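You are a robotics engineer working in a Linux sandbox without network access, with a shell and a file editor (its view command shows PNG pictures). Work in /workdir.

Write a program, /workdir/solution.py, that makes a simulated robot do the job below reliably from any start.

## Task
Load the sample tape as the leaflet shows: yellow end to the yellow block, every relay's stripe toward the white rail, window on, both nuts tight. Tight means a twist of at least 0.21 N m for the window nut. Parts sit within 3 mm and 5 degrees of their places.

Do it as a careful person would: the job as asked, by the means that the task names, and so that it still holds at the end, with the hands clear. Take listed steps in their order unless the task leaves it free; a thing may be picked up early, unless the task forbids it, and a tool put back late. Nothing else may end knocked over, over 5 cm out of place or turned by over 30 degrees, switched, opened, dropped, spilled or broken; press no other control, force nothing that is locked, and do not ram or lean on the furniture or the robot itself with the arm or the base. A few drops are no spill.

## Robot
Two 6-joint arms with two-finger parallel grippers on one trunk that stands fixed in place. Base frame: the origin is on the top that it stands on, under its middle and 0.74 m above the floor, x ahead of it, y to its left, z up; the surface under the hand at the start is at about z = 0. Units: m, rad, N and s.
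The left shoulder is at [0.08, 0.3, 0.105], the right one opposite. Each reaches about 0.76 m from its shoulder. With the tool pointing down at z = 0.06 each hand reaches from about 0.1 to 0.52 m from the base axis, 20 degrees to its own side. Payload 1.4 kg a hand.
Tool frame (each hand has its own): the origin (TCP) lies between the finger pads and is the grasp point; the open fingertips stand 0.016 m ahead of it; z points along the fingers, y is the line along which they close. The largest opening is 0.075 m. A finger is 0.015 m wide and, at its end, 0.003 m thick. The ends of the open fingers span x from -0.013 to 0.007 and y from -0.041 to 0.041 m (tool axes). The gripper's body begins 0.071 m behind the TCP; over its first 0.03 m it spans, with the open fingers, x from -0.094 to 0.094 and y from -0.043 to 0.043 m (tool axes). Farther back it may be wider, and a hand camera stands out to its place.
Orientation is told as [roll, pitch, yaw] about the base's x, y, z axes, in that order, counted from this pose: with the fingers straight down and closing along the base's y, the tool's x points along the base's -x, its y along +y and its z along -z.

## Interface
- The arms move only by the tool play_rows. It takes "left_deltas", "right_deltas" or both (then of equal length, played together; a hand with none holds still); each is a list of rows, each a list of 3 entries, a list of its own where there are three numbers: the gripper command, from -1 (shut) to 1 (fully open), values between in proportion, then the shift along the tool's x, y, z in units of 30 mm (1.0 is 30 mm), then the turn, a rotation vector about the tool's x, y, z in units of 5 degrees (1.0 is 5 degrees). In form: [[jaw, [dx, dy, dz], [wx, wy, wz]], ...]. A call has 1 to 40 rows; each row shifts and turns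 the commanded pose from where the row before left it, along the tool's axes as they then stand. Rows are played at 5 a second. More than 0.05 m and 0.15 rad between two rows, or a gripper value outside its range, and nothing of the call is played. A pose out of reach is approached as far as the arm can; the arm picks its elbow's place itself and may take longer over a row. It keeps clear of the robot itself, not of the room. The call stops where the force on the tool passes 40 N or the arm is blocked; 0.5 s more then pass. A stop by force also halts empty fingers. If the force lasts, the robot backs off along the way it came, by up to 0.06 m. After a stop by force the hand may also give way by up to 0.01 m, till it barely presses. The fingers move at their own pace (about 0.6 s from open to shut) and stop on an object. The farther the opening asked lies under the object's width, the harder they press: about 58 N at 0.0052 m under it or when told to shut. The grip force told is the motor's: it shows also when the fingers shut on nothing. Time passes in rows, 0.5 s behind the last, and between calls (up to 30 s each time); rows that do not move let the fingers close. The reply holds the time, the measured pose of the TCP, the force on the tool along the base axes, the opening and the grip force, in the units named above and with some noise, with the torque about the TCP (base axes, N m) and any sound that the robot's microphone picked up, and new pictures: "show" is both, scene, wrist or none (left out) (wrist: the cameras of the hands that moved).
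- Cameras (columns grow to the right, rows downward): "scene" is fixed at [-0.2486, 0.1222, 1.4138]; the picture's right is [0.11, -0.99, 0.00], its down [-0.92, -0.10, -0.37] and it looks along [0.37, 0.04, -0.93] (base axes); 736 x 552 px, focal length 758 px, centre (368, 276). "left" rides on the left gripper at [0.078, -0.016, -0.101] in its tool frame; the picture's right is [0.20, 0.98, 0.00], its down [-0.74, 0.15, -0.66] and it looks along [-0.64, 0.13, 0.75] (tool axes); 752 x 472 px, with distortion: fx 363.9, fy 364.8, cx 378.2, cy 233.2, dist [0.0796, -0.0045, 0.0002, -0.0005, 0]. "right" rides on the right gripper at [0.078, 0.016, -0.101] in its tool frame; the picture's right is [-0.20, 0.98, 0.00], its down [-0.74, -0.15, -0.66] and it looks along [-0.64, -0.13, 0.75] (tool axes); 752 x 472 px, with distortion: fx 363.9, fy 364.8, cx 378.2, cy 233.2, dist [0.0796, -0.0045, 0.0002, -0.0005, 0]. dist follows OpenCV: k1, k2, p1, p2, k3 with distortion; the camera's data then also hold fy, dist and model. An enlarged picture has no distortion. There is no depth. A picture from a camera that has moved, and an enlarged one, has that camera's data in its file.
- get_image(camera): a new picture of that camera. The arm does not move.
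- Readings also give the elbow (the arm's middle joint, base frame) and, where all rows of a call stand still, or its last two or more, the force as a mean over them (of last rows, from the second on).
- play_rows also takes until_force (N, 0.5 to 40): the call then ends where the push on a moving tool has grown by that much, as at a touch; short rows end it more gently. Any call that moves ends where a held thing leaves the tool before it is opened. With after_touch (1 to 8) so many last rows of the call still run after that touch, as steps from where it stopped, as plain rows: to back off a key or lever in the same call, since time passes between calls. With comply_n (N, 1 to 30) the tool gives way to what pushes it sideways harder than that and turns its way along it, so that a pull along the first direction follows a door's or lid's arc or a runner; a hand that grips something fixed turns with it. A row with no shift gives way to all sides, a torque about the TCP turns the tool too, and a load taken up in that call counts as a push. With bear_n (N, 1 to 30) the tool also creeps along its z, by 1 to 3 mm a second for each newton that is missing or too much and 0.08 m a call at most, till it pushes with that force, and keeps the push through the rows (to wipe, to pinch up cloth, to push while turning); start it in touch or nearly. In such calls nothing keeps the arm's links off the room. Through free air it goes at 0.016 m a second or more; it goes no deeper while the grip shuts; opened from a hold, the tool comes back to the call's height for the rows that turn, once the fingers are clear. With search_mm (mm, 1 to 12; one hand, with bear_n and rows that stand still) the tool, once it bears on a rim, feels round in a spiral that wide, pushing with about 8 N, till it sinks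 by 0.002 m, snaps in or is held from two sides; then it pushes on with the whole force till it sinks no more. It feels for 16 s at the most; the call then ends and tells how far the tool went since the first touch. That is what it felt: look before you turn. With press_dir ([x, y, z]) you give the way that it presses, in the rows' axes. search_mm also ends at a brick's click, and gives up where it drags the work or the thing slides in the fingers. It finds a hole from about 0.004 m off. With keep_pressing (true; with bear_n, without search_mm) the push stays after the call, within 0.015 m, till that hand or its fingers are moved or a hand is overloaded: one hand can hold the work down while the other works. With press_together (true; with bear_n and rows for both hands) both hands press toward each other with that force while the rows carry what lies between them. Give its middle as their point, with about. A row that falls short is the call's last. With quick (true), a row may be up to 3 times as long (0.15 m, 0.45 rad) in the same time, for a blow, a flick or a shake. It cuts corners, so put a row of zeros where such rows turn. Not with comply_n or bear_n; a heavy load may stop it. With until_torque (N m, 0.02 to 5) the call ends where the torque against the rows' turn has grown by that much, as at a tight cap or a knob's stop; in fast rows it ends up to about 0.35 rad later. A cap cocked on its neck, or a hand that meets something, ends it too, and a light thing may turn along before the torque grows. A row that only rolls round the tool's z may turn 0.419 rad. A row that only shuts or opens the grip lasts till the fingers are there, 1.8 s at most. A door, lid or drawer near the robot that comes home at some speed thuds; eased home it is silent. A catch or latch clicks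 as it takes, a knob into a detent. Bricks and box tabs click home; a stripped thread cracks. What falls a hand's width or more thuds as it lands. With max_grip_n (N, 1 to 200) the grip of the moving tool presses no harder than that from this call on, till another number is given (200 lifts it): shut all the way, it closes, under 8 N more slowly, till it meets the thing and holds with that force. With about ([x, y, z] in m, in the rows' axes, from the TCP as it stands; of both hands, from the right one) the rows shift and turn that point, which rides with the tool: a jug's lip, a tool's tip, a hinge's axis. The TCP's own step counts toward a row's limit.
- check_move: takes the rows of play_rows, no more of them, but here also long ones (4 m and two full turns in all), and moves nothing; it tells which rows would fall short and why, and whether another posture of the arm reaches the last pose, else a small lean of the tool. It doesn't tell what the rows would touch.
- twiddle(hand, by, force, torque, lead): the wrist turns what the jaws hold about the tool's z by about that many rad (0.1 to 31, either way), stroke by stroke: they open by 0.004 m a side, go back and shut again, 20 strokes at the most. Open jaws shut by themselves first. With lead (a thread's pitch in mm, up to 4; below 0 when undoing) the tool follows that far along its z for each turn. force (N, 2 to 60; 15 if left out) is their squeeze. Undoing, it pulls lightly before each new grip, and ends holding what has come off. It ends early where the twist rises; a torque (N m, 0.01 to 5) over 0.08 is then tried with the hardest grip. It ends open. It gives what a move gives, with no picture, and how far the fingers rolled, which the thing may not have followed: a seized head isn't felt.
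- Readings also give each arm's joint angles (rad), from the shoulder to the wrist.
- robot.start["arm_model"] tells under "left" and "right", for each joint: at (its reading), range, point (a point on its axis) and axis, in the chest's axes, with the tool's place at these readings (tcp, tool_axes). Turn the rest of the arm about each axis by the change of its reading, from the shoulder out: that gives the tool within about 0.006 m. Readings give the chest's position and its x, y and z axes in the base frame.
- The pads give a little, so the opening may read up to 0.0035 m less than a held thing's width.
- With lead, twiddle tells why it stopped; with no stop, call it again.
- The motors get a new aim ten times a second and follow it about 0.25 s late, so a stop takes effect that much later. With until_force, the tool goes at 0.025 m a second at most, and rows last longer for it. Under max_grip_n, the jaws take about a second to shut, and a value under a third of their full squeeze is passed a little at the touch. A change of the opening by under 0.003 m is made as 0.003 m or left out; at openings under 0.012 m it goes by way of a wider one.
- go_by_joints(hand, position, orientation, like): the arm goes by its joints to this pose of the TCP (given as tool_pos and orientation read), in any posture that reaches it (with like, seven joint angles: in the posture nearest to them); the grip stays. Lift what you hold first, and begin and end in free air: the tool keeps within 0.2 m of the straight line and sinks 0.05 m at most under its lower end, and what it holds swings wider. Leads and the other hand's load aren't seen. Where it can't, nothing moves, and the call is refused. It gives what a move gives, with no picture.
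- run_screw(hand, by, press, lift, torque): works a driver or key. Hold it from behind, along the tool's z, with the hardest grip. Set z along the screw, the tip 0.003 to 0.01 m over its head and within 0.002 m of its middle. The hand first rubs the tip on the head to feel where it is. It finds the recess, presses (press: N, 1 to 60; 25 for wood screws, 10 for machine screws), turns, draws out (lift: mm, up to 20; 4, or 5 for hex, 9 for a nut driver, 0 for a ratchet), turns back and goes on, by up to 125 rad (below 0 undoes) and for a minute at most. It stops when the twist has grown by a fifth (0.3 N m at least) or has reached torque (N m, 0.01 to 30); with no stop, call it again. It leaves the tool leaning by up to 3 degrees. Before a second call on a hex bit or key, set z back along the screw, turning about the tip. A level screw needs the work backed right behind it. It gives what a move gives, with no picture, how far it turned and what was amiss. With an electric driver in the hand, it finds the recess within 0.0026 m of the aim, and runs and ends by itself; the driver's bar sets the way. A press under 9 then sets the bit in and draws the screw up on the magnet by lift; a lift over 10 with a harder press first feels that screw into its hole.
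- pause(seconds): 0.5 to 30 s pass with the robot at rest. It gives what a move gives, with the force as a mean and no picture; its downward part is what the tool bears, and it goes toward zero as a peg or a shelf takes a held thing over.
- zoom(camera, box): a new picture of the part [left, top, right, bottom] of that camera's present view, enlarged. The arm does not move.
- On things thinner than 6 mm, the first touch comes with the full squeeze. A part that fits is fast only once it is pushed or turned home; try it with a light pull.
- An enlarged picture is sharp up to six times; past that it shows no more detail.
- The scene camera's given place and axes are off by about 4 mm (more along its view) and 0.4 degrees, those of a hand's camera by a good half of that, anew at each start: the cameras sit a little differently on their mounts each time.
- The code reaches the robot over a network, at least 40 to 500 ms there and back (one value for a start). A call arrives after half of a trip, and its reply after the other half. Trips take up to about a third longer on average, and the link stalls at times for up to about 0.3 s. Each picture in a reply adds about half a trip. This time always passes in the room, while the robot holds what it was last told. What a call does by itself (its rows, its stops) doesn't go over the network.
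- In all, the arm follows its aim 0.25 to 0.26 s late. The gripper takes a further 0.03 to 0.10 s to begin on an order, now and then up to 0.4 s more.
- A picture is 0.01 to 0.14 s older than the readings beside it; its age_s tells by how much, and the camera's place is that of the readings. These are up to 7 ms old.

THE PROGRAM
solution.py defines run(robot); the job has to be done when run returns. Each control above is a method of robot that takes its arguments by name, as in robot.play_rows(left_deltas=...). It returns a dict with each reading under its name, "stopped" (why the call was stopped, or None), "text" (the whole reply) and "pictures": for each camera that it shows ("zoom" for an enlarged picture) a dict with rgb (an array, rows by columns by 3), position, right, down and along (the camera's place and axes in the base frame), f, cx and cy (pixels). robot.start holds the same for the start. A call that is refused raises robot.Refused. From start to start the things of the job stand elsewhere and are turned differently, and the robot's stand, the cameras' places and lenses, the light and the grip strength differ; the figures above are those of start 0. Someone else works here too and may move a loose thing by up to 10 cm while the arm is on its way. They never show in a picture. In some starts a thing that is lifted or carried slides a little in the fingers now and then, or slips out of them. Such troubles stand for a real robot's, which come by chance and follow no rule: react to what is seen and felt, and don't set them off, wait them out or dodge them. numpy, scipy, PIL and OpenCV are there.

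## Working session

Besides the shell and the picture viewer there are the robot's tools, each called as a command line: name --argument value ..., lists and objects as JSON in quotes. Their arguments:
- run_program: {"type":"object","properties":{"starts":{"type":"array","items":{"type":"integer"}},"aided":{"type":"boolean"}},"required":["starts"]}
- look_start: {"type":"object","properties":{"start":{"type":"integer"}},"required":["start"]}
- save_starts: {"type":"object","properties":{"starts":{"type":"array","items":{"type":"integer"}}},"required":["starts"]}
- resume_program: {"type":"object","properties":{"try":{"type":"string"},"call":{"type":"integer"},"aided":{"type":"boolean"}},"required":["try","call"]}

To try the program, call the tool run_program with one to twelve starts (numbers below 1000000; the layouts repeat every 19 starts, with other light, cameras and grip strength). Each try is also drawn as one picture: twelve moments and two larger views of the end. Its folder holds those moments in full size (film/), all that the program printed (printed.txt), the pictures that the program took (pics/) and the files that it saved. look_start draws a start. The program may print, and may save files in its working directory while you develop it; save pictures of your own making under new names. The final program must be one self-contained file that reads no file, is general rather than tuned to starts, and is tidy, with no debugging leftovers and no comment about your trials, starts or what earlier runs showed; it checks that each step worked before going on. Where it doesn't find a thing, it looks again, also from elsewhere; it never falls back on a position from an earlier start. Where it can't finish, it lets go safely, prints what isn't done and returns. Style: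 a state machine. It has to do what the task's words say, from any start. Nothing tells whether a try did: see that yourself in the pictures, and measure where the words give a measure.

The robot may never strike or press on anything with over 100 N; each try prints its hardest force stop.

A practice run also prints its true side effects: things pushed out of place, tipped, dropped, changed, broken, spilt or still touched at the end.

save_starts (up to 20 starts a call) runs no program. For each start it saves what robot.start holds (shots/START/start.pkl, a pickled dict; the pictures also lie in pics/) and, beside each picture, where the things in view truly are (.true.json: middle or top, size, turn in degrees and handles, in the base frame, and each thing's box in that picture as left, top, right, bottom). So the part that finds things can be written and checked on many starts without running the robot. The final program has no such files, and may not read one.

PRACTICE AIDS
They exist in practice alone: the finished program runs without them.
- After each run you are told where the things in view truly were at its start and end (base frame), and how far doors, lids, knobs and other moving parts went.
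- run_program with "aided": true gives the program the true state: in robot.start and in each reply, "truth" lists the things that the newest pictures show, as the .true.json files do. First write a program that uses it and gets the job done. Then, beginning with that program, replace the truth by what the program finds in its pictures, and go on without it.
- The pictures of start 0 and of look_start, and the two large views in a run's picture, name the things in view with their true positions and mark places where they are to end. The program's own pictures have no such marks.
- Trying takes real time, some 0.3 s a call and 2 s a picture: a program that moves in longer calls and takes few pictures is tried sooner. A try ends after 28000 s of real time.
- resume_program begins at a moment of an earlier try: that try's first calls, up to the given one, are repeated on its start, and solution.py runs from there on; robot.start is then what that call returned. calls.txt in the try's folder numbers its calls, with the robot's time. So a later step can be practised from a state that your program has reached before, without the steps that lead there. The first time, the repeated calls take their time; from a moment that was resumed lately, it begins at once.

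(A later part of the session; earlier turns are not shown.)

View /workdir/tmp/a.png

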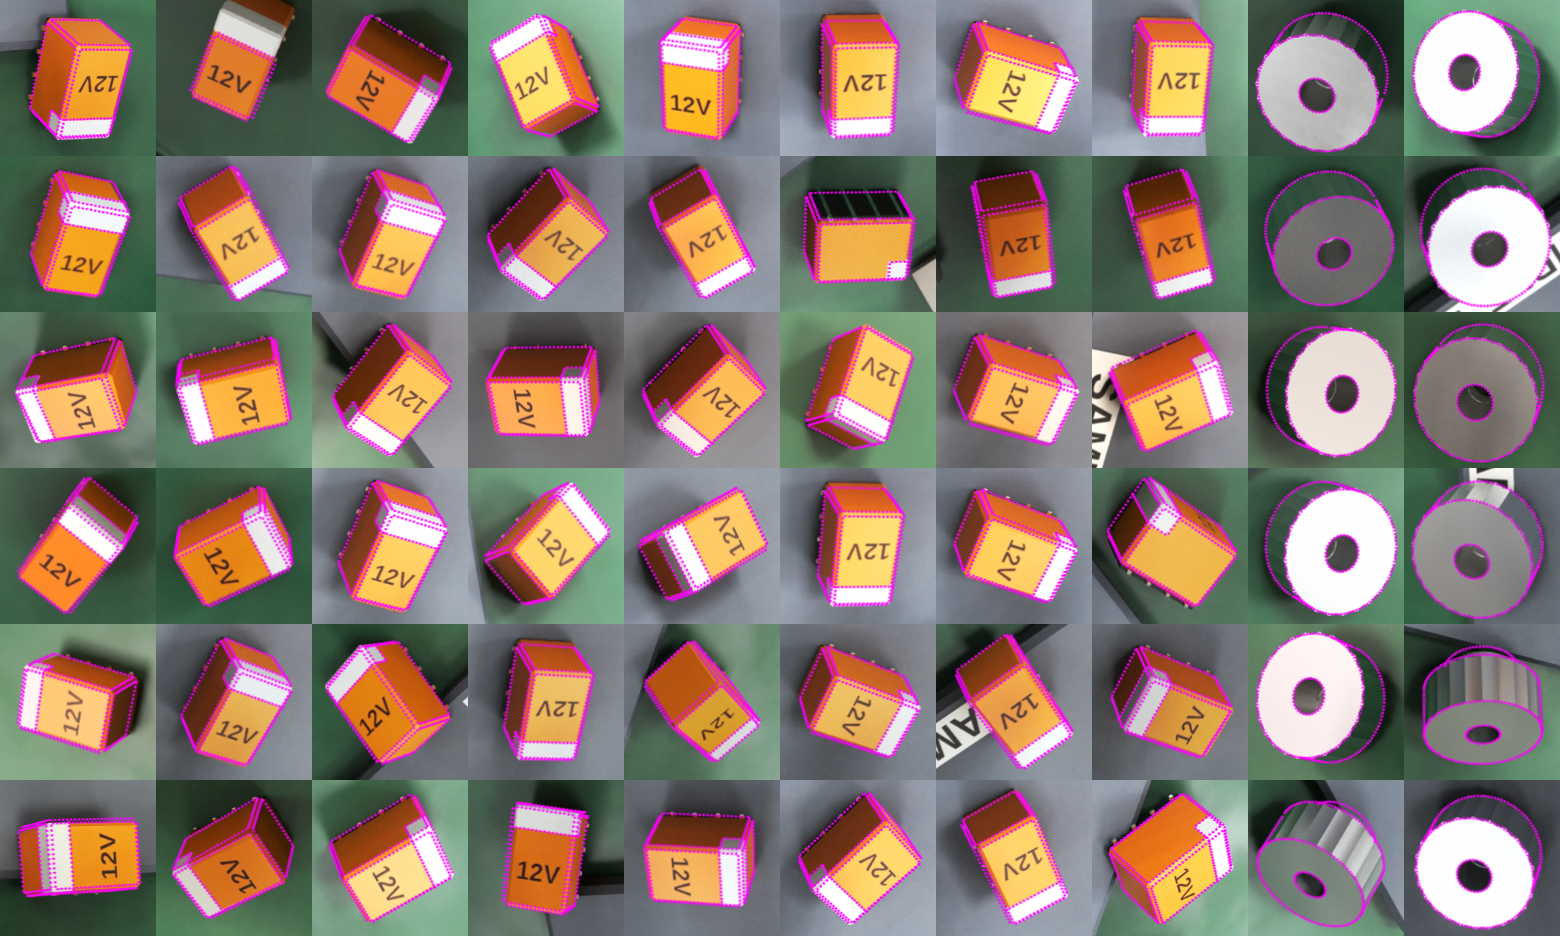

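```bash
cd /workdir; wc -l src/*.py tmp/*.py
```

```text
   256 src/arm.py
    29 src/devlog.py
    31 src/exp1.py
    35 src/exp2.py
    29 src/exp3.py
    40 src/exp4.py
    36 src/exp5.py
    72 src/exp6.py
    42 src/exp_arm.py
    52 src/hand.py
   145 src/kin.py
   106 src/parts.py
    82 src/rec.py
   275 src/vis.py
   916 tmp/_lib.py
     7 tmp/a6.py
    14 tmp/a8.py
    24 tmp/a8b.py
    11 tmp/a9.py
    22 tmp/cal_fit.py
    34 tmp/cal_reg.py
    40 tmp/cov.py
    21 tmp/ds.py
    23 tmp/fake.py
    57 tmp/fing.py
    43 tmp/geo.py
    34 tmp/geo_jig.py
    55 tmp/geo_rest.py
    27 tmp/geo_strip.py
    18 tmp/leaf.py
    44 tmp/lg.py
    18 tmp/sheet.py
    22 tmp/t1.py
     6 tmp/t2.py
     7 tmp/v1.py
    10 tmp/v2.py
    19 tmp/v3.py
  2702 total
```

```bash
cd /workdir; cat src/kin.py src/vis.py
```

```text
from functools import cached_property

import cv2
import numpy as np
from scipy.optimize import least_squares
from scipy.spatial.transform import Rotation

# ---------------------------------------------------------------- geometry
# Poses are 4 x 4 matrices. The helpers also take stacks of vectors and of poses.

EX, EY, EZ = np.eye(3)
MM, DEG = 0.001, np.pi / 180
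TOOL_DOWN = np.diag([-1.0, 1.0, -1.0])


def length(v):
    return np.linalg.norm(v, axis=-1)


def unit(v):
    return np.asarray(v, float) / np.maximum(length(v), 1e-12)[..., None]


def dot(a, b):
    return (a * b).sum(-1)


def wrap(angle):
    return (angle + np.pi) % (2 * np.pi) - np.pi


def around(angle):
    return np.stack([np.cos(angle), np.sin(angle), 0.0 * angle], -1)


def angle_about(axis, a, b):
    return np.arctan2(dot(axis, np.cross(a, b)), dot(a, b) - dot(a, axis) * dot(b, axis))


def frame(R=np.eye(3), p=(0, 0, 0)):
    p = np.asarray(p, float)
    T = np.zeros(np.broadcast_shapes(R.shape[:-2], p.shape[:-1]) + (4, 4))
    T[..., :3, :3], T[..., :3, 3], T[..., 3, 3] = R, p, 1
    return T


def shift(p):
    return frame(p=p)


def spin(axis, angle, point=(0, 0, 0)):
    """A turn about an axis through a point."""
    vector = np.asarray(angle, float)[..., None] * axis
    R = Rotation.from_rotvec(vector.reshape(-1, 3)).as_matrix().reshape(vector.shape + (3,))
    return frame(R, point - rotate(R, point))


def rotate(T, vectors):
    R, vectors = T[..., :3, :3], np.asarray(vectors, float)
    return vectors @ R.T if R.ndim == 2 else np.einsum("...ij,...j->...i", R, vectors)


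def carry(T, points):
    return rotate(T, points) + T[..., :3, 3]


def inverse(T):
    R = np.swapaxes(T[..., :3, :3], -1, -2)
    return frame(R, -rotate(R, T[..., :3, 3]))


def twist(T):
    return np.r_[T[:3, 3], Rotation.from_matrix(T[:3, :3]).as_rotvec()]


def untwist(step):
    return frame(cv2.Rodrigues(np.array(step[3:], float))[0], step[:3])


def between(A, B, share):
    return A @ untwist(share * twist(inverse(A) @ B))


def apart(A, B):
    """Distance and angle between two poses."""
    step = twist(inverse(A) @ B)
    return length(step[:3]), length(step[3:])


def lean(T):
    """The angle between a pose's z axis and the vertical."""
    return np.arccos(np.clip(T[..., 2, 2], -1, 1))


def heading(T):
    return np.arctan2(T[..., 1, 0], T[..., 0, 0])


class Kinematics:
    """One arm: a vertical joint, three parallel ones, and two that meet in the wrist."""
    USED = [0, 1, 3, 4, 5, 6]

    def __init__(self, model, chest):
        self.q0 = np.array(model["at"])[self.USED]
        self.low, self.high = np.array(model["range"])[self.USED].T
        self.points = np.array(model["point"])[self.USED] + chest
        self.axes = unit(np.array(model["axis"])[self.USED])
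        self.tool0 = frame(Rotation.from_matrix(np.array(model["tool_axes"]).T).as_matrix(), model["tcp"] + chest)
        p, a = self.points, self.axes
        along = np.linalg.lstsq(np.column_stack([a[4], -a[5]]), p[5] - p[4], rcond=None)[0]
        self.wrist0 = p[4] + along[0] * a[4]
        self.base = p[0] * [1, 1, 0]

    def links(self, q):
        links = [np.eye(4)]
        for k in range(6):
            links.append(links[-1] @ spin(self.axes[k], q[..., k] - self.q0[k], self.points[k]))
        return links[1:]

    def tool(self, q):
        return self.links(q)[-1] @ self.tool0

    def joints(self, T):
        """Joint angles for a tool pose, without regard to their ranges. Too far away, the elbow is straight."""
        p, a, n = self.points, self.axes, self.axes[1]
        moved = T @ inverse(self.tool0)
        d1 = angle_about(a[0], self.wrist0 - p[0], carry(moved, self.wrist0) - p[0])
        d1 = wrap(self.q0[0] + d1) - self.q0[0]
        moved = spin(a[0], -d1, p[0]) @ moved
        roll = rotate(moved, a[5])
        pitch = angle_about(n, a[4], np.sign(a[4] @ np.cross(n, a[5])) * np.cross(n, roll))
        pitched = spin(n, pitch)
        reach = carry(moved, self.wrist0) - rotate(pitched, self.wrist0 - p[3]) - p[1]
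        upper, fore = p[2] - p[1], p[3] - p[2]
        l1, l2, l3 = (length(np.cross(n, v)) for v in (upper, fore, reach))
        bend = angle_about(n, upper, fore)
        d3 = np.sign(bend) * np.arccos(np.clip((l3 * l3 - l1 * l1 - l2 * l2) / (2 * l1 * l2), -1, 1)) - bend
        d2 = angle_about(n, upper + rotate(spin(n, d3), fore), reach)
        d5 = angle_about(a[4], a[5], rotate(inverse(pitched), roll))
        d6 = angle_about(a[5], a[4], rotate(inverse(pitched @ spin(a[4], d5)) @ moved, a[4]))
        return self.q0 + np.stack([d1, d2, d3, wrap(pitch - d2 - d3), d5, d6], -1)

    def margin(self, q):
        """How far the joint that is nearest to an end of its range is from it."""
        return np.minimum(q - self.low, self.high - q).min(-1)


# ---------------------------------------------------------------- pictures and the shapes in them

WARM, PALE, DARK, BLUE = range(4)


def ramp(value, low, high):
    return np.clip((value - low) / (high - low), 0, 1)


def camera_pose(data):
    axes = np.column_stack([data["right"], data["down"], data["along"]])
    return frame(Rotation.from_matrix(axes).as_matrix(), data["position"])


def sample(image, pixels):
    pixels = np.asarray(pixels, np.float32)
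    flat = pixels.reshape(len(pixels), -1, 2)
    values = cv2.remap(image, flat[..., 0], flat[..., 1], cv2.INTER_LINEAR, borderMode=cv2.BORDER_REPLICATE)
    return values.reshape(pixels.shape[:-1] + image.shape[2:])


def directions(tone):
    """For each of eight directions, how much of an edge lies across it at or next to each pixel."""
    gx, gy = cv2.Sobel(tone, -1, 1, 0) / 4, cv2.Sobel(tone, -1, 0, 1) / 4
    xx, xy, yy = dot(gx, gx), dot(gx, gy), dot(gy, gy)
    strength, angle = (xx + yy) / (xx + yy + 0.15 ** 2), 0.5 * np.arctan2(2 * xy, xx - yy)
    layers = (cv2.dilate(strength * np.cos(angle - k * np.pi / 8) ** 8, np.ones((3, 3), np.uint8)) for k in range(8))
    return np.array([cv2.GaussianBlur(layer, (0, 0), 0.8) for layer in layers], np.float32)


def direction_index(across):
    return np.round(np.arctan2(across[..., 1], across[..., 0]) * 8 / np.pi).astype(int) % 8


class Picture:
    """A picture without distortion, with the place of its camera."""

    def __init__(self, data):
        self.rgb, self.pose = data["rgb"], camera_pose(data)
        self.f, self.centre = data["f"], np.array([data["cx"], data["cy"]]) - 0.5
        self.height, self.width = self.rgb.shape[:2]
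        self.hidden = np.zeros((self.height, self.width), np.uint8)
        self.tone = cv2.GaussianBlur(np.log(self.rgb.astype(np.float32) + 40), (0, 0), 0.7)
        self.layers = {}

    @cached_property
    def colours(self):
        """How orange or yellow, how white, how black and how blue each pixel is."""
        r, g, b = cv2.split(cv2.GaussianBlur(self.rgb.astype(np.float32), (0, 0), 0.7))
        least, most = np.minimum(np.minimum(r, g), b), np.maximum(np.maximum(r, g), b)
        return cv2.merge([ramp((r - b) / (r + 15), 0.27, 0.42) * ramp((r + 5) / (g + 5), 0.88, 0.98),
                          ramp(least, 90, 210) * ramp(least / (most + 1), 0.7, 0.85),
                          ramp(most, 90, 40), ramp((b - r) / (b + 15), 0.25, 0.45) * ramp((b + 5) / (g + 5), 1.05, 1.25)])

    @property
    def eye(self):
        return self.pose[:3, 3]

    def scale(self, point):
        """Pixels to a millimetre at a point."""
        return MM * self.f / length(point - self.eye)

    def pixels(self, points):
        """Pixels of points that are given in the camera's axes."""
        return self.centre + self.f * points[..., :2] / np.maximum(points[..., 2:], 1e-3)

    def project(self, points):
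        return self.pixels(carry(inverse(self.pose), points))

    def rays(self, pixels):
        xy = (np.asarray(pixels, float) - self.centre) / self.f
        return rotate(self.pose, np.concatenate([xy, np.ones_like(xy[..., :1])], -1))

    def at_height(self, pixels, z):
        rays = self.rays(pixels)
        return self.eye + rays * (z - self.eye[2]) / np.minimum(rays[..., 2:], -1e-3)

    def shows(self, pixels, border=3):
        u, v = np.moveaxis(np.round(pixels).astype(int), -1, 0)
        inside = (u >= border) & (v >= border) & (u < self.width - border) & (v < self.height - border)
        return inside & (self.hidden[np.clip(v, 0, self.height - 1), np.clip(u, 0, self.width - 1)] == 0)

    def sees(self, points, others=()):
        """Which of the points are in view and not behind one of the other things."""
        seen = self.shows(self.project(points)) & (dot(points - self.eye, self.pose[:3, 2]) > 0.02)
        for other in others:
            back = inverse(other.pose)
            seen &= ~other.shape.covers(carry(back, points), carry(back, self.eye))
        return seen

    def swung(self, pose, step):
        """The pose turned about the camera so that it appears shifted by so many pixels."""
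        pixel = self.project(pose[:3, 3])
        return spin(np.cross(unit(self.rays(pixel)), unit(self.rays(pixel + step))), 1.0, self.eye) @ pose


class Shape:
    """A part's edges (points with the two faces that meet there), coloured spots and convex solids, drawn up in mm."""

    def __init__(self, spacing):
        self.spacing, self.rows, self.paints, self.solids = spacing, [], [], []

    def edge(self, a, b, n1, n2=None, weight=1.0, smooth=False):
        a, b = np.asarray(a, float), np.asarray(b, float)
        count = max(1, int(round(length(b - a) / self.spacing)))
        for s in (np.arange(count) + 0.5) / count:
            self.rows.append(np.r_[MM * (a + s * (b - a)), unit(b - a), n1, n1 if n2 is None else n2, smooth, weight])

    def outline(self, corners, normal, weight=1.0):
        for a, b in zip(corners, corners[1:] + corners[:1]):
            self.edge(a, b, normal, weight=weight)

    def patch(self, x0, x1, y0, y1, z, weight=1.0):
        self.outline([(x0, y0, z), (x1, y0, z), (x1, y1, z), (x0, y1, z)], EZ, weight)

    def paint(self, low, high, normal, colour, present=1, spacing=None):
        """A flat field, between two corners, that has a colour or lacks it."""
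        size = np.subtract(high, low)
        counts = np.maximum(np.round(np.abs(size) / (spacing or 2 * self.spacing)), 1).astype(int)
        area = np.prod(np.abs(size[size != 0])) / counts.prod()
        for cell in np.ndindex(*counts):
            self.paints.append(np.r_[MM * (low + size * (np.array(cell) + 0.5) / counts), normal, colour, present, area])

    def block(self, low, high):
        self.solids.append((np.vstack([np.eye(3), -np.eye(3)]), MM * np.r_[np.maximum(low, high), -np.minimum(low, high)]))

    def box(self, low, high, bevel=0.0, foot=0.3, weight=1.0):
        low, high = np.minimum(low, high), np.maximum(low, high)
        ends = {-1: low + bevel, 1: high - bevel}
        self.block(low + bevel / 2, high - bevel / 2)
        for k in range(3):
            i, j = (k + 1) % 3, (k + 2) % 3
            for si, sj in ((-1, -1), (-1, 1), (1, -1), (1, 1)):
                a = np.zeros(3)
                a[i], a[j] = ends[si][i], ends[sj][j]
                b = a.copy()
                a[k], b[k] = ends[-1][k], ends[1][k]
                n1, n2 = si * np.eye(3)[i], sj * np.eye(3)[j]
                share = weight * (foot if (n1 + n2)[2] < 0 else 1.0)
                if share and bevel:
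                    for n in (n1, n2):
                        self.edge(a + bevel * n, b + bevel * n, n, unit(n1 + n2), share)
                elif share:
                    self.edge(a, b, n1, n2, share)

    def ring(self, x, y, z, radius, face1, face2, weight=1.0):
        """A circle between two faces, each given by the outward and the upward part of its normal."""
        count = max(12, int(round(2 * np.pi * radius / self.spacing)))
        for out in around(np.arange(count) * 2 * np.pi / count):
            normals = [unit(r * out + h * EZ) for r, h in (face1, face2)]
            self.rows.append(np.r_[MM * (np.array([x, y, z]) + radius * out), np.cross(EZ, out), normals[0], normals[1], 0, weight])

    def lathe(self, x, y, profile, weights):
        """A round body from its (radius, height) points, lowest first, with a weight for the circle at each."""
        faces = [(0, -1)] + [(z1 - z0, r0 - r1) for (r0, z0), (r1, z1) in zip(profile, profile[1:])] + [(0, 1)]
        for k, (radius, z) in enumerate(profile):
            if weights[k]:
                self.ring(x, y, z, radius, faces[k], faces[k + 1], weights[k])
        step, axis, sides = np.pi / 24, np.array([x, y, 0]), around(np.arange(12) * np.pi / 6)
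        for (r0, z0), (r1, z1) in zip(profile, profile[1:]):
            if r0 == r1:
                for a in np.arange(48) * step:
                    p = axis + r0 * around(a)
                    self.edge(p + z0 * EZ, p + z1 * EZ, around(a - step / 2), around(a + step / 2), smooth=True)
                self.solids.append((np.vstack([sides, EZ, -EZ]), MM * np.r_[sides @ axis + 0.95 * r0, z1, -z0]))

    def finish(self):
        rows, paints = np.array(self.rows), np.array(self.paints).reshape(-1, 9)
        self.points, self.tangents, self.n1, self.n2 = (rows[:, i:i + 3] for i in (0, 3, 6, 9))
        self.smooth, self.weight = rows[:, 12] > 0, rows[:, 13]
        self.spots, self.spot_normals = paints[:, :3], paints[:, 3:6]
        self.colour, self.present, self.area = paints[:, 6].astype(int), paints[:, 7], paints[:, 8]
        self.low, self.high = self.points.min(0), self.points.max(0)
        return self

    def gap(self, points):
        """About how far each point is from the solids; below zero inside one."""
        return np.min([(points @ normals.T - offsets).max(-1) for normals, offsets in self.solids], 0)

    def covers(self, points, eye):
        """Which of the points lie behind one of the solids, seen from the eye."""
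        sight, distance = unit(eye - points), length(eye - points)
        covered = np.zeros(len(points), bool)
        for normals, offsets in self.solids:
            rate, room = sight @ normals.T, offsets - 1e-4 - points @ normals.T
            t = room / np.where(np.abs(rate) < 1e-9, 1e-9, rate)
            covered |= np.maximum(np.where(rate < 0, t, 0).max(1), 0) < np.where(rate >= 0, t, distance[:, None]).min(1)
        return covered

    def visible(self, eye):
        """Indices of the edge points that can be seen from the eye."""
        d1, d2 = dot(self.n1, eye - self.points), dot(self.n2, eye - self.points)
        index = np.flatnonzero((d1 * d2 < 0) | ((d1 > 0) & ~self.smooth))
        return index[~self.covers(self.points[index], eye)]

    def colouring(self, picture, pose, others=()):
        """For each colour of the shape that is in view, how well the picture bears it out, from 0 to 1."""
        if not len(self.spots):
            return {}
        eye, spots = carry(inverse(pose), picture.eye), carry(pose, self.spots)
        weight = self.area * np.maximum(dot(self.spot_normals, unit(eye - self.spots)) - 0.1, 0) * picture.sees(spots, others)
        found = sample(picture.colours, picture.project(spots))[np.arange(len(spots)), self.colour]
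        agree = weight * (1 - np.abs(found - self.present))
        fields = {key: (self.colour == key[0]) & (self.present == key[1]) for key in set(zip(self.colour, self.present))}
        return {key: agree[field].sum() / weight[field].sum() for key, field in fields.items() if weight[field].sum() > 8}


class Edges:
    """The edge points of a shape as one picture should show them."""

    def __init__(self, picture, shape, pose, others=()):
        self.picture, self.seen = picture, inverse(picture.pose) @ pose
        index = shape.visible(inverse(self.seen)[:3, 3])
        self.index = index[picture.sees(carry(pose, shape.points[index]), others)]
        self.points, self.weight = shape.points[self.index], shape.weight[self.index]
        self.local = carry(self.seen, self.points)
        self.pixels = picture.pixels(self.local)
        self.along = unit(picture.pixels(carry(self.seen, self.points + 1e-4 * shape.tangents[self.index])) - self.pixels)
        self.across = self.along[:, ::-1] * [-1, 1]

    def match(self, reach):
        """For each point, the offset to the likeliest edge within reach pixels and the trust in it."""
        line = self.pixels[:, None] + np.arange(-reach - 2, reach + 3)[None, :, None] * self.across[:, None]
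        tone = sum(sample(self.picture.tone, line + s * self.along[:, None]) for s in (-1.5, 0, 1.5)) / 3
        strength = length(tone[:, 2:] - tone[:, :-2])
        left, mid, right = strength[:, :-2], strength[:, 1:-1], strength[:, 2:]
        steps = np.arange(-reach, reach + 1)
        trust = np.where((mid >= left) & (mid > right), mid ** 2 / (mid ** 2 + 0.1 ** 2), 0)
        best = np.argmax(trust * mid ** 0.4 * np.exp(-0.5 * (steps / (0.6 * reach)) ** 2), 1)
        left, mid, right, trust = (a[np.arange(len(best)), best] for a in (left, mid, right, trust))
        return steps[best] + np.clip(0.5 * (right - left) / np.maximum(2 * mid - left - right, 1e-6), -0.5, 0.5), trust

    def slopes(self):
        """Pixels across each edge for a shift and a turn of the shape in its own axes."""
        (x, y, z), (nx, ny) = self.local.T, self.across.T
        push = (self.picture.f / z)[:, None] * np.column_stack([nx, ny, -(nx * x + ny * y) / z]) @ self.seen[:3, :3]
        return np.hstack([push, np.cross(self.points, push)])

    def slide(self, reach, shrink):
        """The shift, within reach pixels, that lays the points best on the picture's edges, and how well they lie."""
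        picture, n = self.picture, int(reach / shrink) + 1
        if len(self.index) < 10:
            return np.zeros(2), 0.0
        if shrink not in picture.layers:
            picture.layers[shrink] = directions(cv2.resize(picture.tone, None, fx=1 / shrink, fy=1 / shrink, interpolation=cv2.INTER_AREA))
        layers = np.pad(picture.layers[shrink], ((0, 0), (n, n + 1), (n, n + 1)), constant_values=0.15)
        total = np.zeros((2 * n + 1, 2 * n + 1), np.float32)
        for k, (u, v), weight in zip(direction_index(self.across), ((self.pixels + 0.5) / shrink).astype(int), self.weight):
            total += weight * layers[k, v:v + 2 * n + 1, u:u + 2 * n + 1]
        v, u = np.unravel_index(np.argmax(total), total.shape)
        return shrink * np.array([u - n, v - n], float), total[v, u] / self.weight.sum()


class Fit:
    """The pose near a guess in which a shape's edges lie best on the edges in the pictures; its score goes from 0 to 1."""

    def __init__(self, pictures, shape, guess, reaches=(10, 7, 5, 4, 3, 2), slack=(0.02,) * 3 + (0.3,) * 3, others=()):
        pose, prior = guess, np.diag(1 / np.square(slack))
        self.pose, self.score, self.count, self.information = guess, 0.0, 0, prior
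        for reach in reaches:
            views = [edges for edges in (Edges(picture, shape, pose, others) for picture in pictures) if len(edges.index) > 3]
            if not views:
                return
            offset, trust = map(np.concatenate, zip(*(edges.match(reach) for edges in views)))
            slopes, weight = np.vstack([edges.slopes() for edges in views]), np.concatenate([edges.weight for edges in views])
            drift, step, width = twist(inverse(guess) @ pose), np.zeros(6), 0.35 * reach
            for _ in range(4):
                w = weight * trust / (1 + ((offset - slopes @ step) / width) ** 2) ** 2 / (4 * width ** 2 + 2)
                information = slopes.T @ (slopes * w[:, None]) + prior
                step = np.linalg.solve(information, slopes.T @ (w * offset) - prior @ drift)
            pose = pose @ untwist(step)
        self.pose, self.count, self.information = pose, len(offset), information
        self.score = float(weight @ (trust * np.exp(-0.5 * ((offset - slopes @ step) / (0.6 * reaches[-1])) ** 2)) / weight.sum())
```

```bash
cd /workdir; cat src/parts.py src/hand.py src/rec.py
```

```text
# ---------------------------------------------------------------- the parts

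STUD_X, STUD_TOP, BLOCK_TOP, PLATE_TOP = 0.122, 0.0585, 0.0375, 0.016
STRIP_HEIGHT, POCKET_PITCH = 0.021, 0.024


def jig_shape(spacing=3):
    """x from the yellow to the black block, y toward the white rail, z = 0 at the table."""
    s = Shape(spacing)
    s.box((-138, -45, 2), (138, 45, 16), 1.5)
    for end in (-1, 1):
        s.box((end * 106.5, -28, 14), (end * 138, 28, 37.5), 1.0, foot=0)
        s.box((end * 26, 15.15, 14), (end * 106.5, 43.15, 35.8), 0.8, foot=0)
        s.box((end * 26, -15.15, 14), (end * 106.5, -27.15, 35.8), 0.8, foot=0)
        s.lathe(end * 122, 0, [(4, 37.5), (4, 56.9), (3, 58.5)], (0.3, 0.5, 1))
        s.paint((end * 30, 18, 35.8), (end * 103, 40, 35.8), EZ, PALE, spacing=12)
        s.paint((end * 109, -25, 37.5), (end * 135, 25, 37.5), EZ, WARM, end < 0, 7)
    s.patch(-136.5, -100.4, -41.5, -32.5, 16)
    return s.finish()


def strip_shape(spacing=2):
    """x from the yellow end on, z = 0 under the pockets."""
    s = Shape(spacing)
    s.patch(-106, 106, -22, 22, 21)
    s.block((-106, -22, 20.5), (106, 22, 21))
    for x in (np.arange(8) - 3.5) * 24:
        s.patch(x - 9.3, x + 9.3, -13.3, 13.3, 21)
        s.box((x - 9.85, -13.8, 0), (x + 9.85, 13.8, 20), foot=1, weight=0.3)
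    s.edge((-94.2, -18, 21), (-94.2, 18, 21), EZ)
    for side in (-1, 1):
        s.edge((-106, side * 18, 21), (-94.2, side * 18, 21), EZ)
        s.paint((side * 96, -16, 21), (side * 104, 16, 21), EZ, WARM, side < 0)
    return s.finish()


def window_shape(spacing=3):
    s = Shape(spacing)
    for side in (-1, 1):
        s.box((-136, side * 26, 0), (136, side * 23, 5.1), 0.5, foot=1)
        s.box((side * 136, -23, 0), (side * 133, 23, 5.1), 0.5, foot=1, weight=2)
        s.ring(side * 122, 0, 5, 4.9, (0, 1), (0, 1), 0.5)
        s.paint((-134, side * 24, 5.1), (134, side * 25, 5.1), EZ, BLUE, spacing=12)
    s.lathe(0, 0, [(8, 5), (8, 9), (11, 11), (11, 23), (9, 25)], (1, 0, 2, 2, 2))
    return s.finish()


def relay_shape(spacing=1):
    """The origin in its middle, the stripe toward +y."""
    s = Shape(spacing)
    s.box((-8, -12, -7.5), (8, 12, 9), 0.8, foot=1)
    s.edge((-8, 6.6, 9), (8, 6.6, 9), EZ, weight=2)
    s.edge((-8, 12, 3.6), (8, 12, 3.6), EY, weight=2)
    for side in (-1, 1):
        s.edge((side * 8, 6.6, 3.6), (side * 8, 6.6, 9), side * EX, weight=2)
        s.edge((side * 8, 6.6, 3.6), (side * 8, 12, 3.6), side * EX, weight=2)
        s.paint((side * 8, -12, -7.5), (side * 8, 12, 3.6), side * EX, WARM, spacing=3.5)
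        s.paint((side * 8, -12, 3.6), (side * 8, 6.6, 9), side * EX, WARM, spacing=3)
    s.paint((-8, -12, 9), (8, 6.6, 9), EZ, WARM, spacing=3)
    s.paint((-8, -12, -7.5), (8, -12, 9), -EY, WARM, spacing=3.3)
    s.paint((-8, 12, -7.5), (8, 12, 3.6), EY, WARM, spacing=3.3)
    s.paint((-8, -12, -8), (8, 12, -8), -EZ, DARK, spacing=4)
    for low, high, normal in (((-8, 6.6, 9), (8, 12, 9), EZ), ((-8, 12, 3.6), (8, 12, 9), EY),
                              ((8, 6.6, 3.6), (8, 12, 9), EX), ((-8, 6.6, 3.6), (-8, 12, 9), -EX)):
        s.paint(low, high, normal, PALE, spacing=2.7)
    return s.finish()


def nut_shape(spacing=0.8):
    """The origin in the middle of its axis, the hub toward -z."""
    s = Shape(spacing)
    s.lathe(0, 0, [(9, -9), (9, -3.01), (14, -3), (14, 9)], (0.5, 0, 1, 1))
    s.ring(0, 0, 9, 4.1, (0, 1), (0, 1), 3)
    s.ring(0, 0, -9, 4.1, (0, -1), (0, -1), 3)
    return s.finish()


def leaflet_shape(spacing=6):
    """The origin in the middle of its foot; it leans back toward +y."""
    s = Shape(spacing)
    face = unit([0, -265, 134])
    s.outline([(-210, 0, 1), (210, 0, 1), (210, 134, 265), (-210, 134, 265)], face)
    s.solids.append((np.array([EX, -EX, EY, EZ, face]), MM * np.array([210, 210, 193, 265, 0])))
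    return s.finish()


def body_shape():
    """The trunk and the feet of the arms."""
    s = Shape(50)
    s.lathe(0, 0, [(53, 0), (53, 55)], (1, 1))
    s.lathe(0, 0, [(28, 0), (28, 900)], (1, 1))
    for side in (-1, 1):
        s.lathe(60, 300 * side, [(50, 0), (50, 150)], (1, 1))
    return s.finish()


class Kind:
    def __init__(self, name, shape, roughness=0.5):
        self.name, self.shape, self.roughness = name, shape, roughness
        self.hull = shape.points[::max(1, len(shape.points) // 60)]


BODY, LEAFLET, JIG = Kind("robot", body_shape()), Kind("leaflet", leaflet_shape()), Kind("jig", jig_shape())
STRIP, RELAY, WINDOW, NUT = Kind("strip", strip_shape()), Kind("relay", relay_shape()), Kind("window", window_shape()), Kind("nut", nut_shape(), 1.1)


# ---------------------------------------------------------------- the hand

# Sections of a finger in the tool's axes, in mm: z, x of the sloping edge, thickness. Its straight edge faces the camera.
FINGER = np.array([(14.5, -4.8, 2.4), (8.5, -10.3, 3.6), (0.5, -17.4, 5.0), (-7.5, -22.8, 6.3), (-15.5, -28.7, 8.4),
                   (-25.5, -37, 12.8), (-37.5, -49, 17.8), (-47.5, -62, 22.0), (-58, -84, 25), (-68, -94, 25)])
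FINGER_FRONT, FULL_OPENING = 6.3, 0.075
PAD = np.array([0.0, 0.0, 0.0105])


def finger_corners(opening):
    """Corners of the sections of both fingers: finger, section, corner, xyz."""
    return MM * np.array([[[(x, side * (opening / MM / 2 + y), z) for x in (back, FINGER_FRONT) for y in (0, thick)]
                           for z, back, thick in FINGER] for side in (-1, 1)])


def finger_shape(opening):
    """The outlines of the fingers that the hand's own camera sees."""
    s = Shape(1.5)
    for side, corners in zip((-1, 1), finger_corners(opening) / MM):
        for k in range(7):
            s.edge(corners[k, 3], corners[k + 1, 3], EX, side * EY)
        for k in range(4):
            s.edge(corners[k, 0], corners[k + 1, 0], -side * EY, unit(0.7 * EZ - EX))
        s.edge(corners[0, 0] + EX, corners[0, 2] - EX, -side * EY, EZ, 2)
        s.edge(corners[0, 2] - EZ / 2, corners[0, 3] - EZ / 2, EX, EZ, 6)
    return s.finish()


def hide_fingers(picture, opening):
    corners = finger_corners(opening)
    pieces = [finger[k:k + 2] for finger in corners for k in range(len(FINGER) - 1)]
    pieces.append(MM * np.array([(x, y, z) for x in (-94, 12) for y in (-66, 66) for z in (-66, -90)]))
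    for piece in pieces:
        pixels = picture.project(carry(picture.tool, piece.reshape(-1, 3)))
        hull = cv2.convexHull(np.clip(pixels, -9000, 9000).astype(np.int32))
        cv2.fillConvexPoly(picture.hidden, hull, 1)
        cv2.polylines(picture.hidden, [hull], True, 1, int(3 + picture.f / 90))


def hand_points(opening):
    """Points on the fingers, the hand, its camera and the wrist, and the room that each should keep."""
    corners = finger_corners(opening)
    corners[:, 0, :, 2] += 1.5 * MM
    fingers = np.concatenate([corners[:, :3].reshape(-1, 3), corners[:, 3:, 1::2].reshape(-1, 3),
                              corners[:, 1:6, 1::2].mean(2).reshape(-1, 3)])
    body = [(x, y, -85) for x in (-90, -40, 10) for y in (-45, 45)]
    body += [(x, y, z) for x in (65, 92) for y in (-28, 28) for z in (-90, -115)]
    body += [(-44 + x, y, z) for x, y in ((-60, 0), (40, 0), (0, -45), (0, 45)) for z in (-140, -200)]
    points = np.vstack([fingers, MM * np.array(body)])
    return points, np.clip(-0.12 * points[:, 2], 0, 0.012)


# ---------------------------------------------------------------- recognising a part at close range

def tilts(angles, ways):
    """Rotations that lean the vertical by each of the angles in so many ways."""
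    return np.concatenate([np.eye(4)[None]] + [spin(around(np.arange(ways) * 2 * np.pi / ways), np.full(ways, a * DEG)) for a in angles])


FACES = np.array([np.eye(4), spin(EY, np.pi / 2), spin(EY, -np.pi / 2), spin(EX, np.pi / 2), spin(EX, -np.pi / 2), spin(EX, np.pi)])


def warm_blobs(picture):
    """Middles and areas, in pixels, of the orange or yellow patches in a picture."""
    mask = ((picture.colours[..., WARM] > 0.5) & (picture.hidden == 0)).astype(np.uint8)
    _, _, stats, middles = cv2.connectedComponentsWithStats(mask)
    return middles[1:], stats[1:, cv2.CC_STAT_AREA]


def relay_guesses(picture, place):
    """Poses of a relay that explain the orange patch nearest to a place, and the white beside it."""
    middles, areas = warm_blobs(picture)
    areas = areas / picture.scale(place) ** 2
    likely = np.flatnonzero((areas > 120) & (areas < 1400))
    if not len(likely):
        return []
    nearest = likely[np.argmin(length(middles[likely] - picture.project(place)))]
    place, shape = picture.at_height(middles[nearest], place[2]), RELAY.shape
    poses = shift(place) @ (tilts((17, 34), 8)[:, None, None] @ spin(EZ, np.arange(24) * 15 * DEG)[:, None] @ FACES).reshape(-1, 4, 4)
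    pixels = picture.project(carry(poses[:, None], shape.spots))
    sight = unit(picture.eye - place)
    weight = shape.area * np.maximum(rotate(poses[:, None], shape.spot_normals) @ sight, 0) / dot(sight, -picture.pose[:3, 2]) ** 3
    warm = weight * (shape.colour == WARM)
    steps = middles[nearest] - (warm[..., None] * pixels).sum(1) / np.maximum(warm.sum(1), 1)[:, None]
    colours = sample(picture.colours, pixels + steps[:, None])
    shared = dot(warm, colours[..., WARM])
    rest = weight - warm
    borne = dot(rest, colours[:, np.arange(len(shape.spots)), shape.colour] - colours[..., WARM] - 0.3)
    scores = (shared + 0.5 * borne) / (warm.sum(1) + areas[nearest] - shared)
    guesses = []
    for k in np.argsort(-scores)[:150]:
        if len(guesses) < 8 and all(apart(poses[k], guess)[1] > 25 * DEG for guess in guesses):
            guesses.append(picture.swung(poses[k], steps[k]))
    return guesses


def nut_guesses(picture, place):
    """Poses of a nut near a place whose outlines lie best on the picture's edges."""
    scale = picture.scale(place)
    poses = shift(place) @ np.concatenate([tilts((17, 34, 51, 90), 10), FACES[5:]])
    found = [Edges(picture, NUT.shape, pose).slide(22 * scale, max(2, int(round(scale)))) for pose in poses]
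    order = np.argsort([-score for _, score in found])
    return [picture.swung(poses[k], found[k][0]) for k in {0, *order[:6]}]


def long_guesses(picture, kind, pose, others):
    """Poses of a long part near the expected one."""
    scale = picture.scale(pose[:3, 3])
    poses = [pose @ spin(EZ, a * DEG) for a in (0, -3, 3)]
    return [picture.swung(p, Edges(picture, kind.shape, p, others).slide(11 * scale, max(2, int(round(scale))))[0]) for p in poses] + [pose]


def refine(picture, kind, guess, reach, others=(), **options):
    """Fits a part from a guess that is within reach mm. Colours that the picture belies lower the score."""
    scale = picture.scale(guess[:3, 3])
    last = max(2, kind.roughness * scale)
    reaches = np.round(np.geomspace(max(reach * scale, last + 1), last, 4 + int(reach))).astype(int)
    fit = Fit([picture], kind.shape, guess, reaches, others=others, **options)
    fit.colours = kind.shape.colouring(picture, fit.pose, others)
    fit.score *= np.prod([0.4 + 0.6 * ramp(agree, 0, 0.7) for agree in fit.colours.values()])
    return fit


def recognise(picture, thing, others=()):
    """The best fit of a thing that may be turned any way (a small one) or a little off (a long one); None if there is none."""
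    kind = thing.kind
    if kind in (RELAY, NUT):
        guesses = (relay_guesses if kind is RELAY else nut_guesses)(picture, thing.place)
    else:
        guesses = long_guesses(picture, kind, thing.pose, others)
    fits = [refine(picture, kind, guess, 3 if kind in (RELAY, NUT) else 6, others) for guess in guesses]
    return sorted(fits, key=lambda fit: -fit.score + 0.03 * lean(fit.pose))
```

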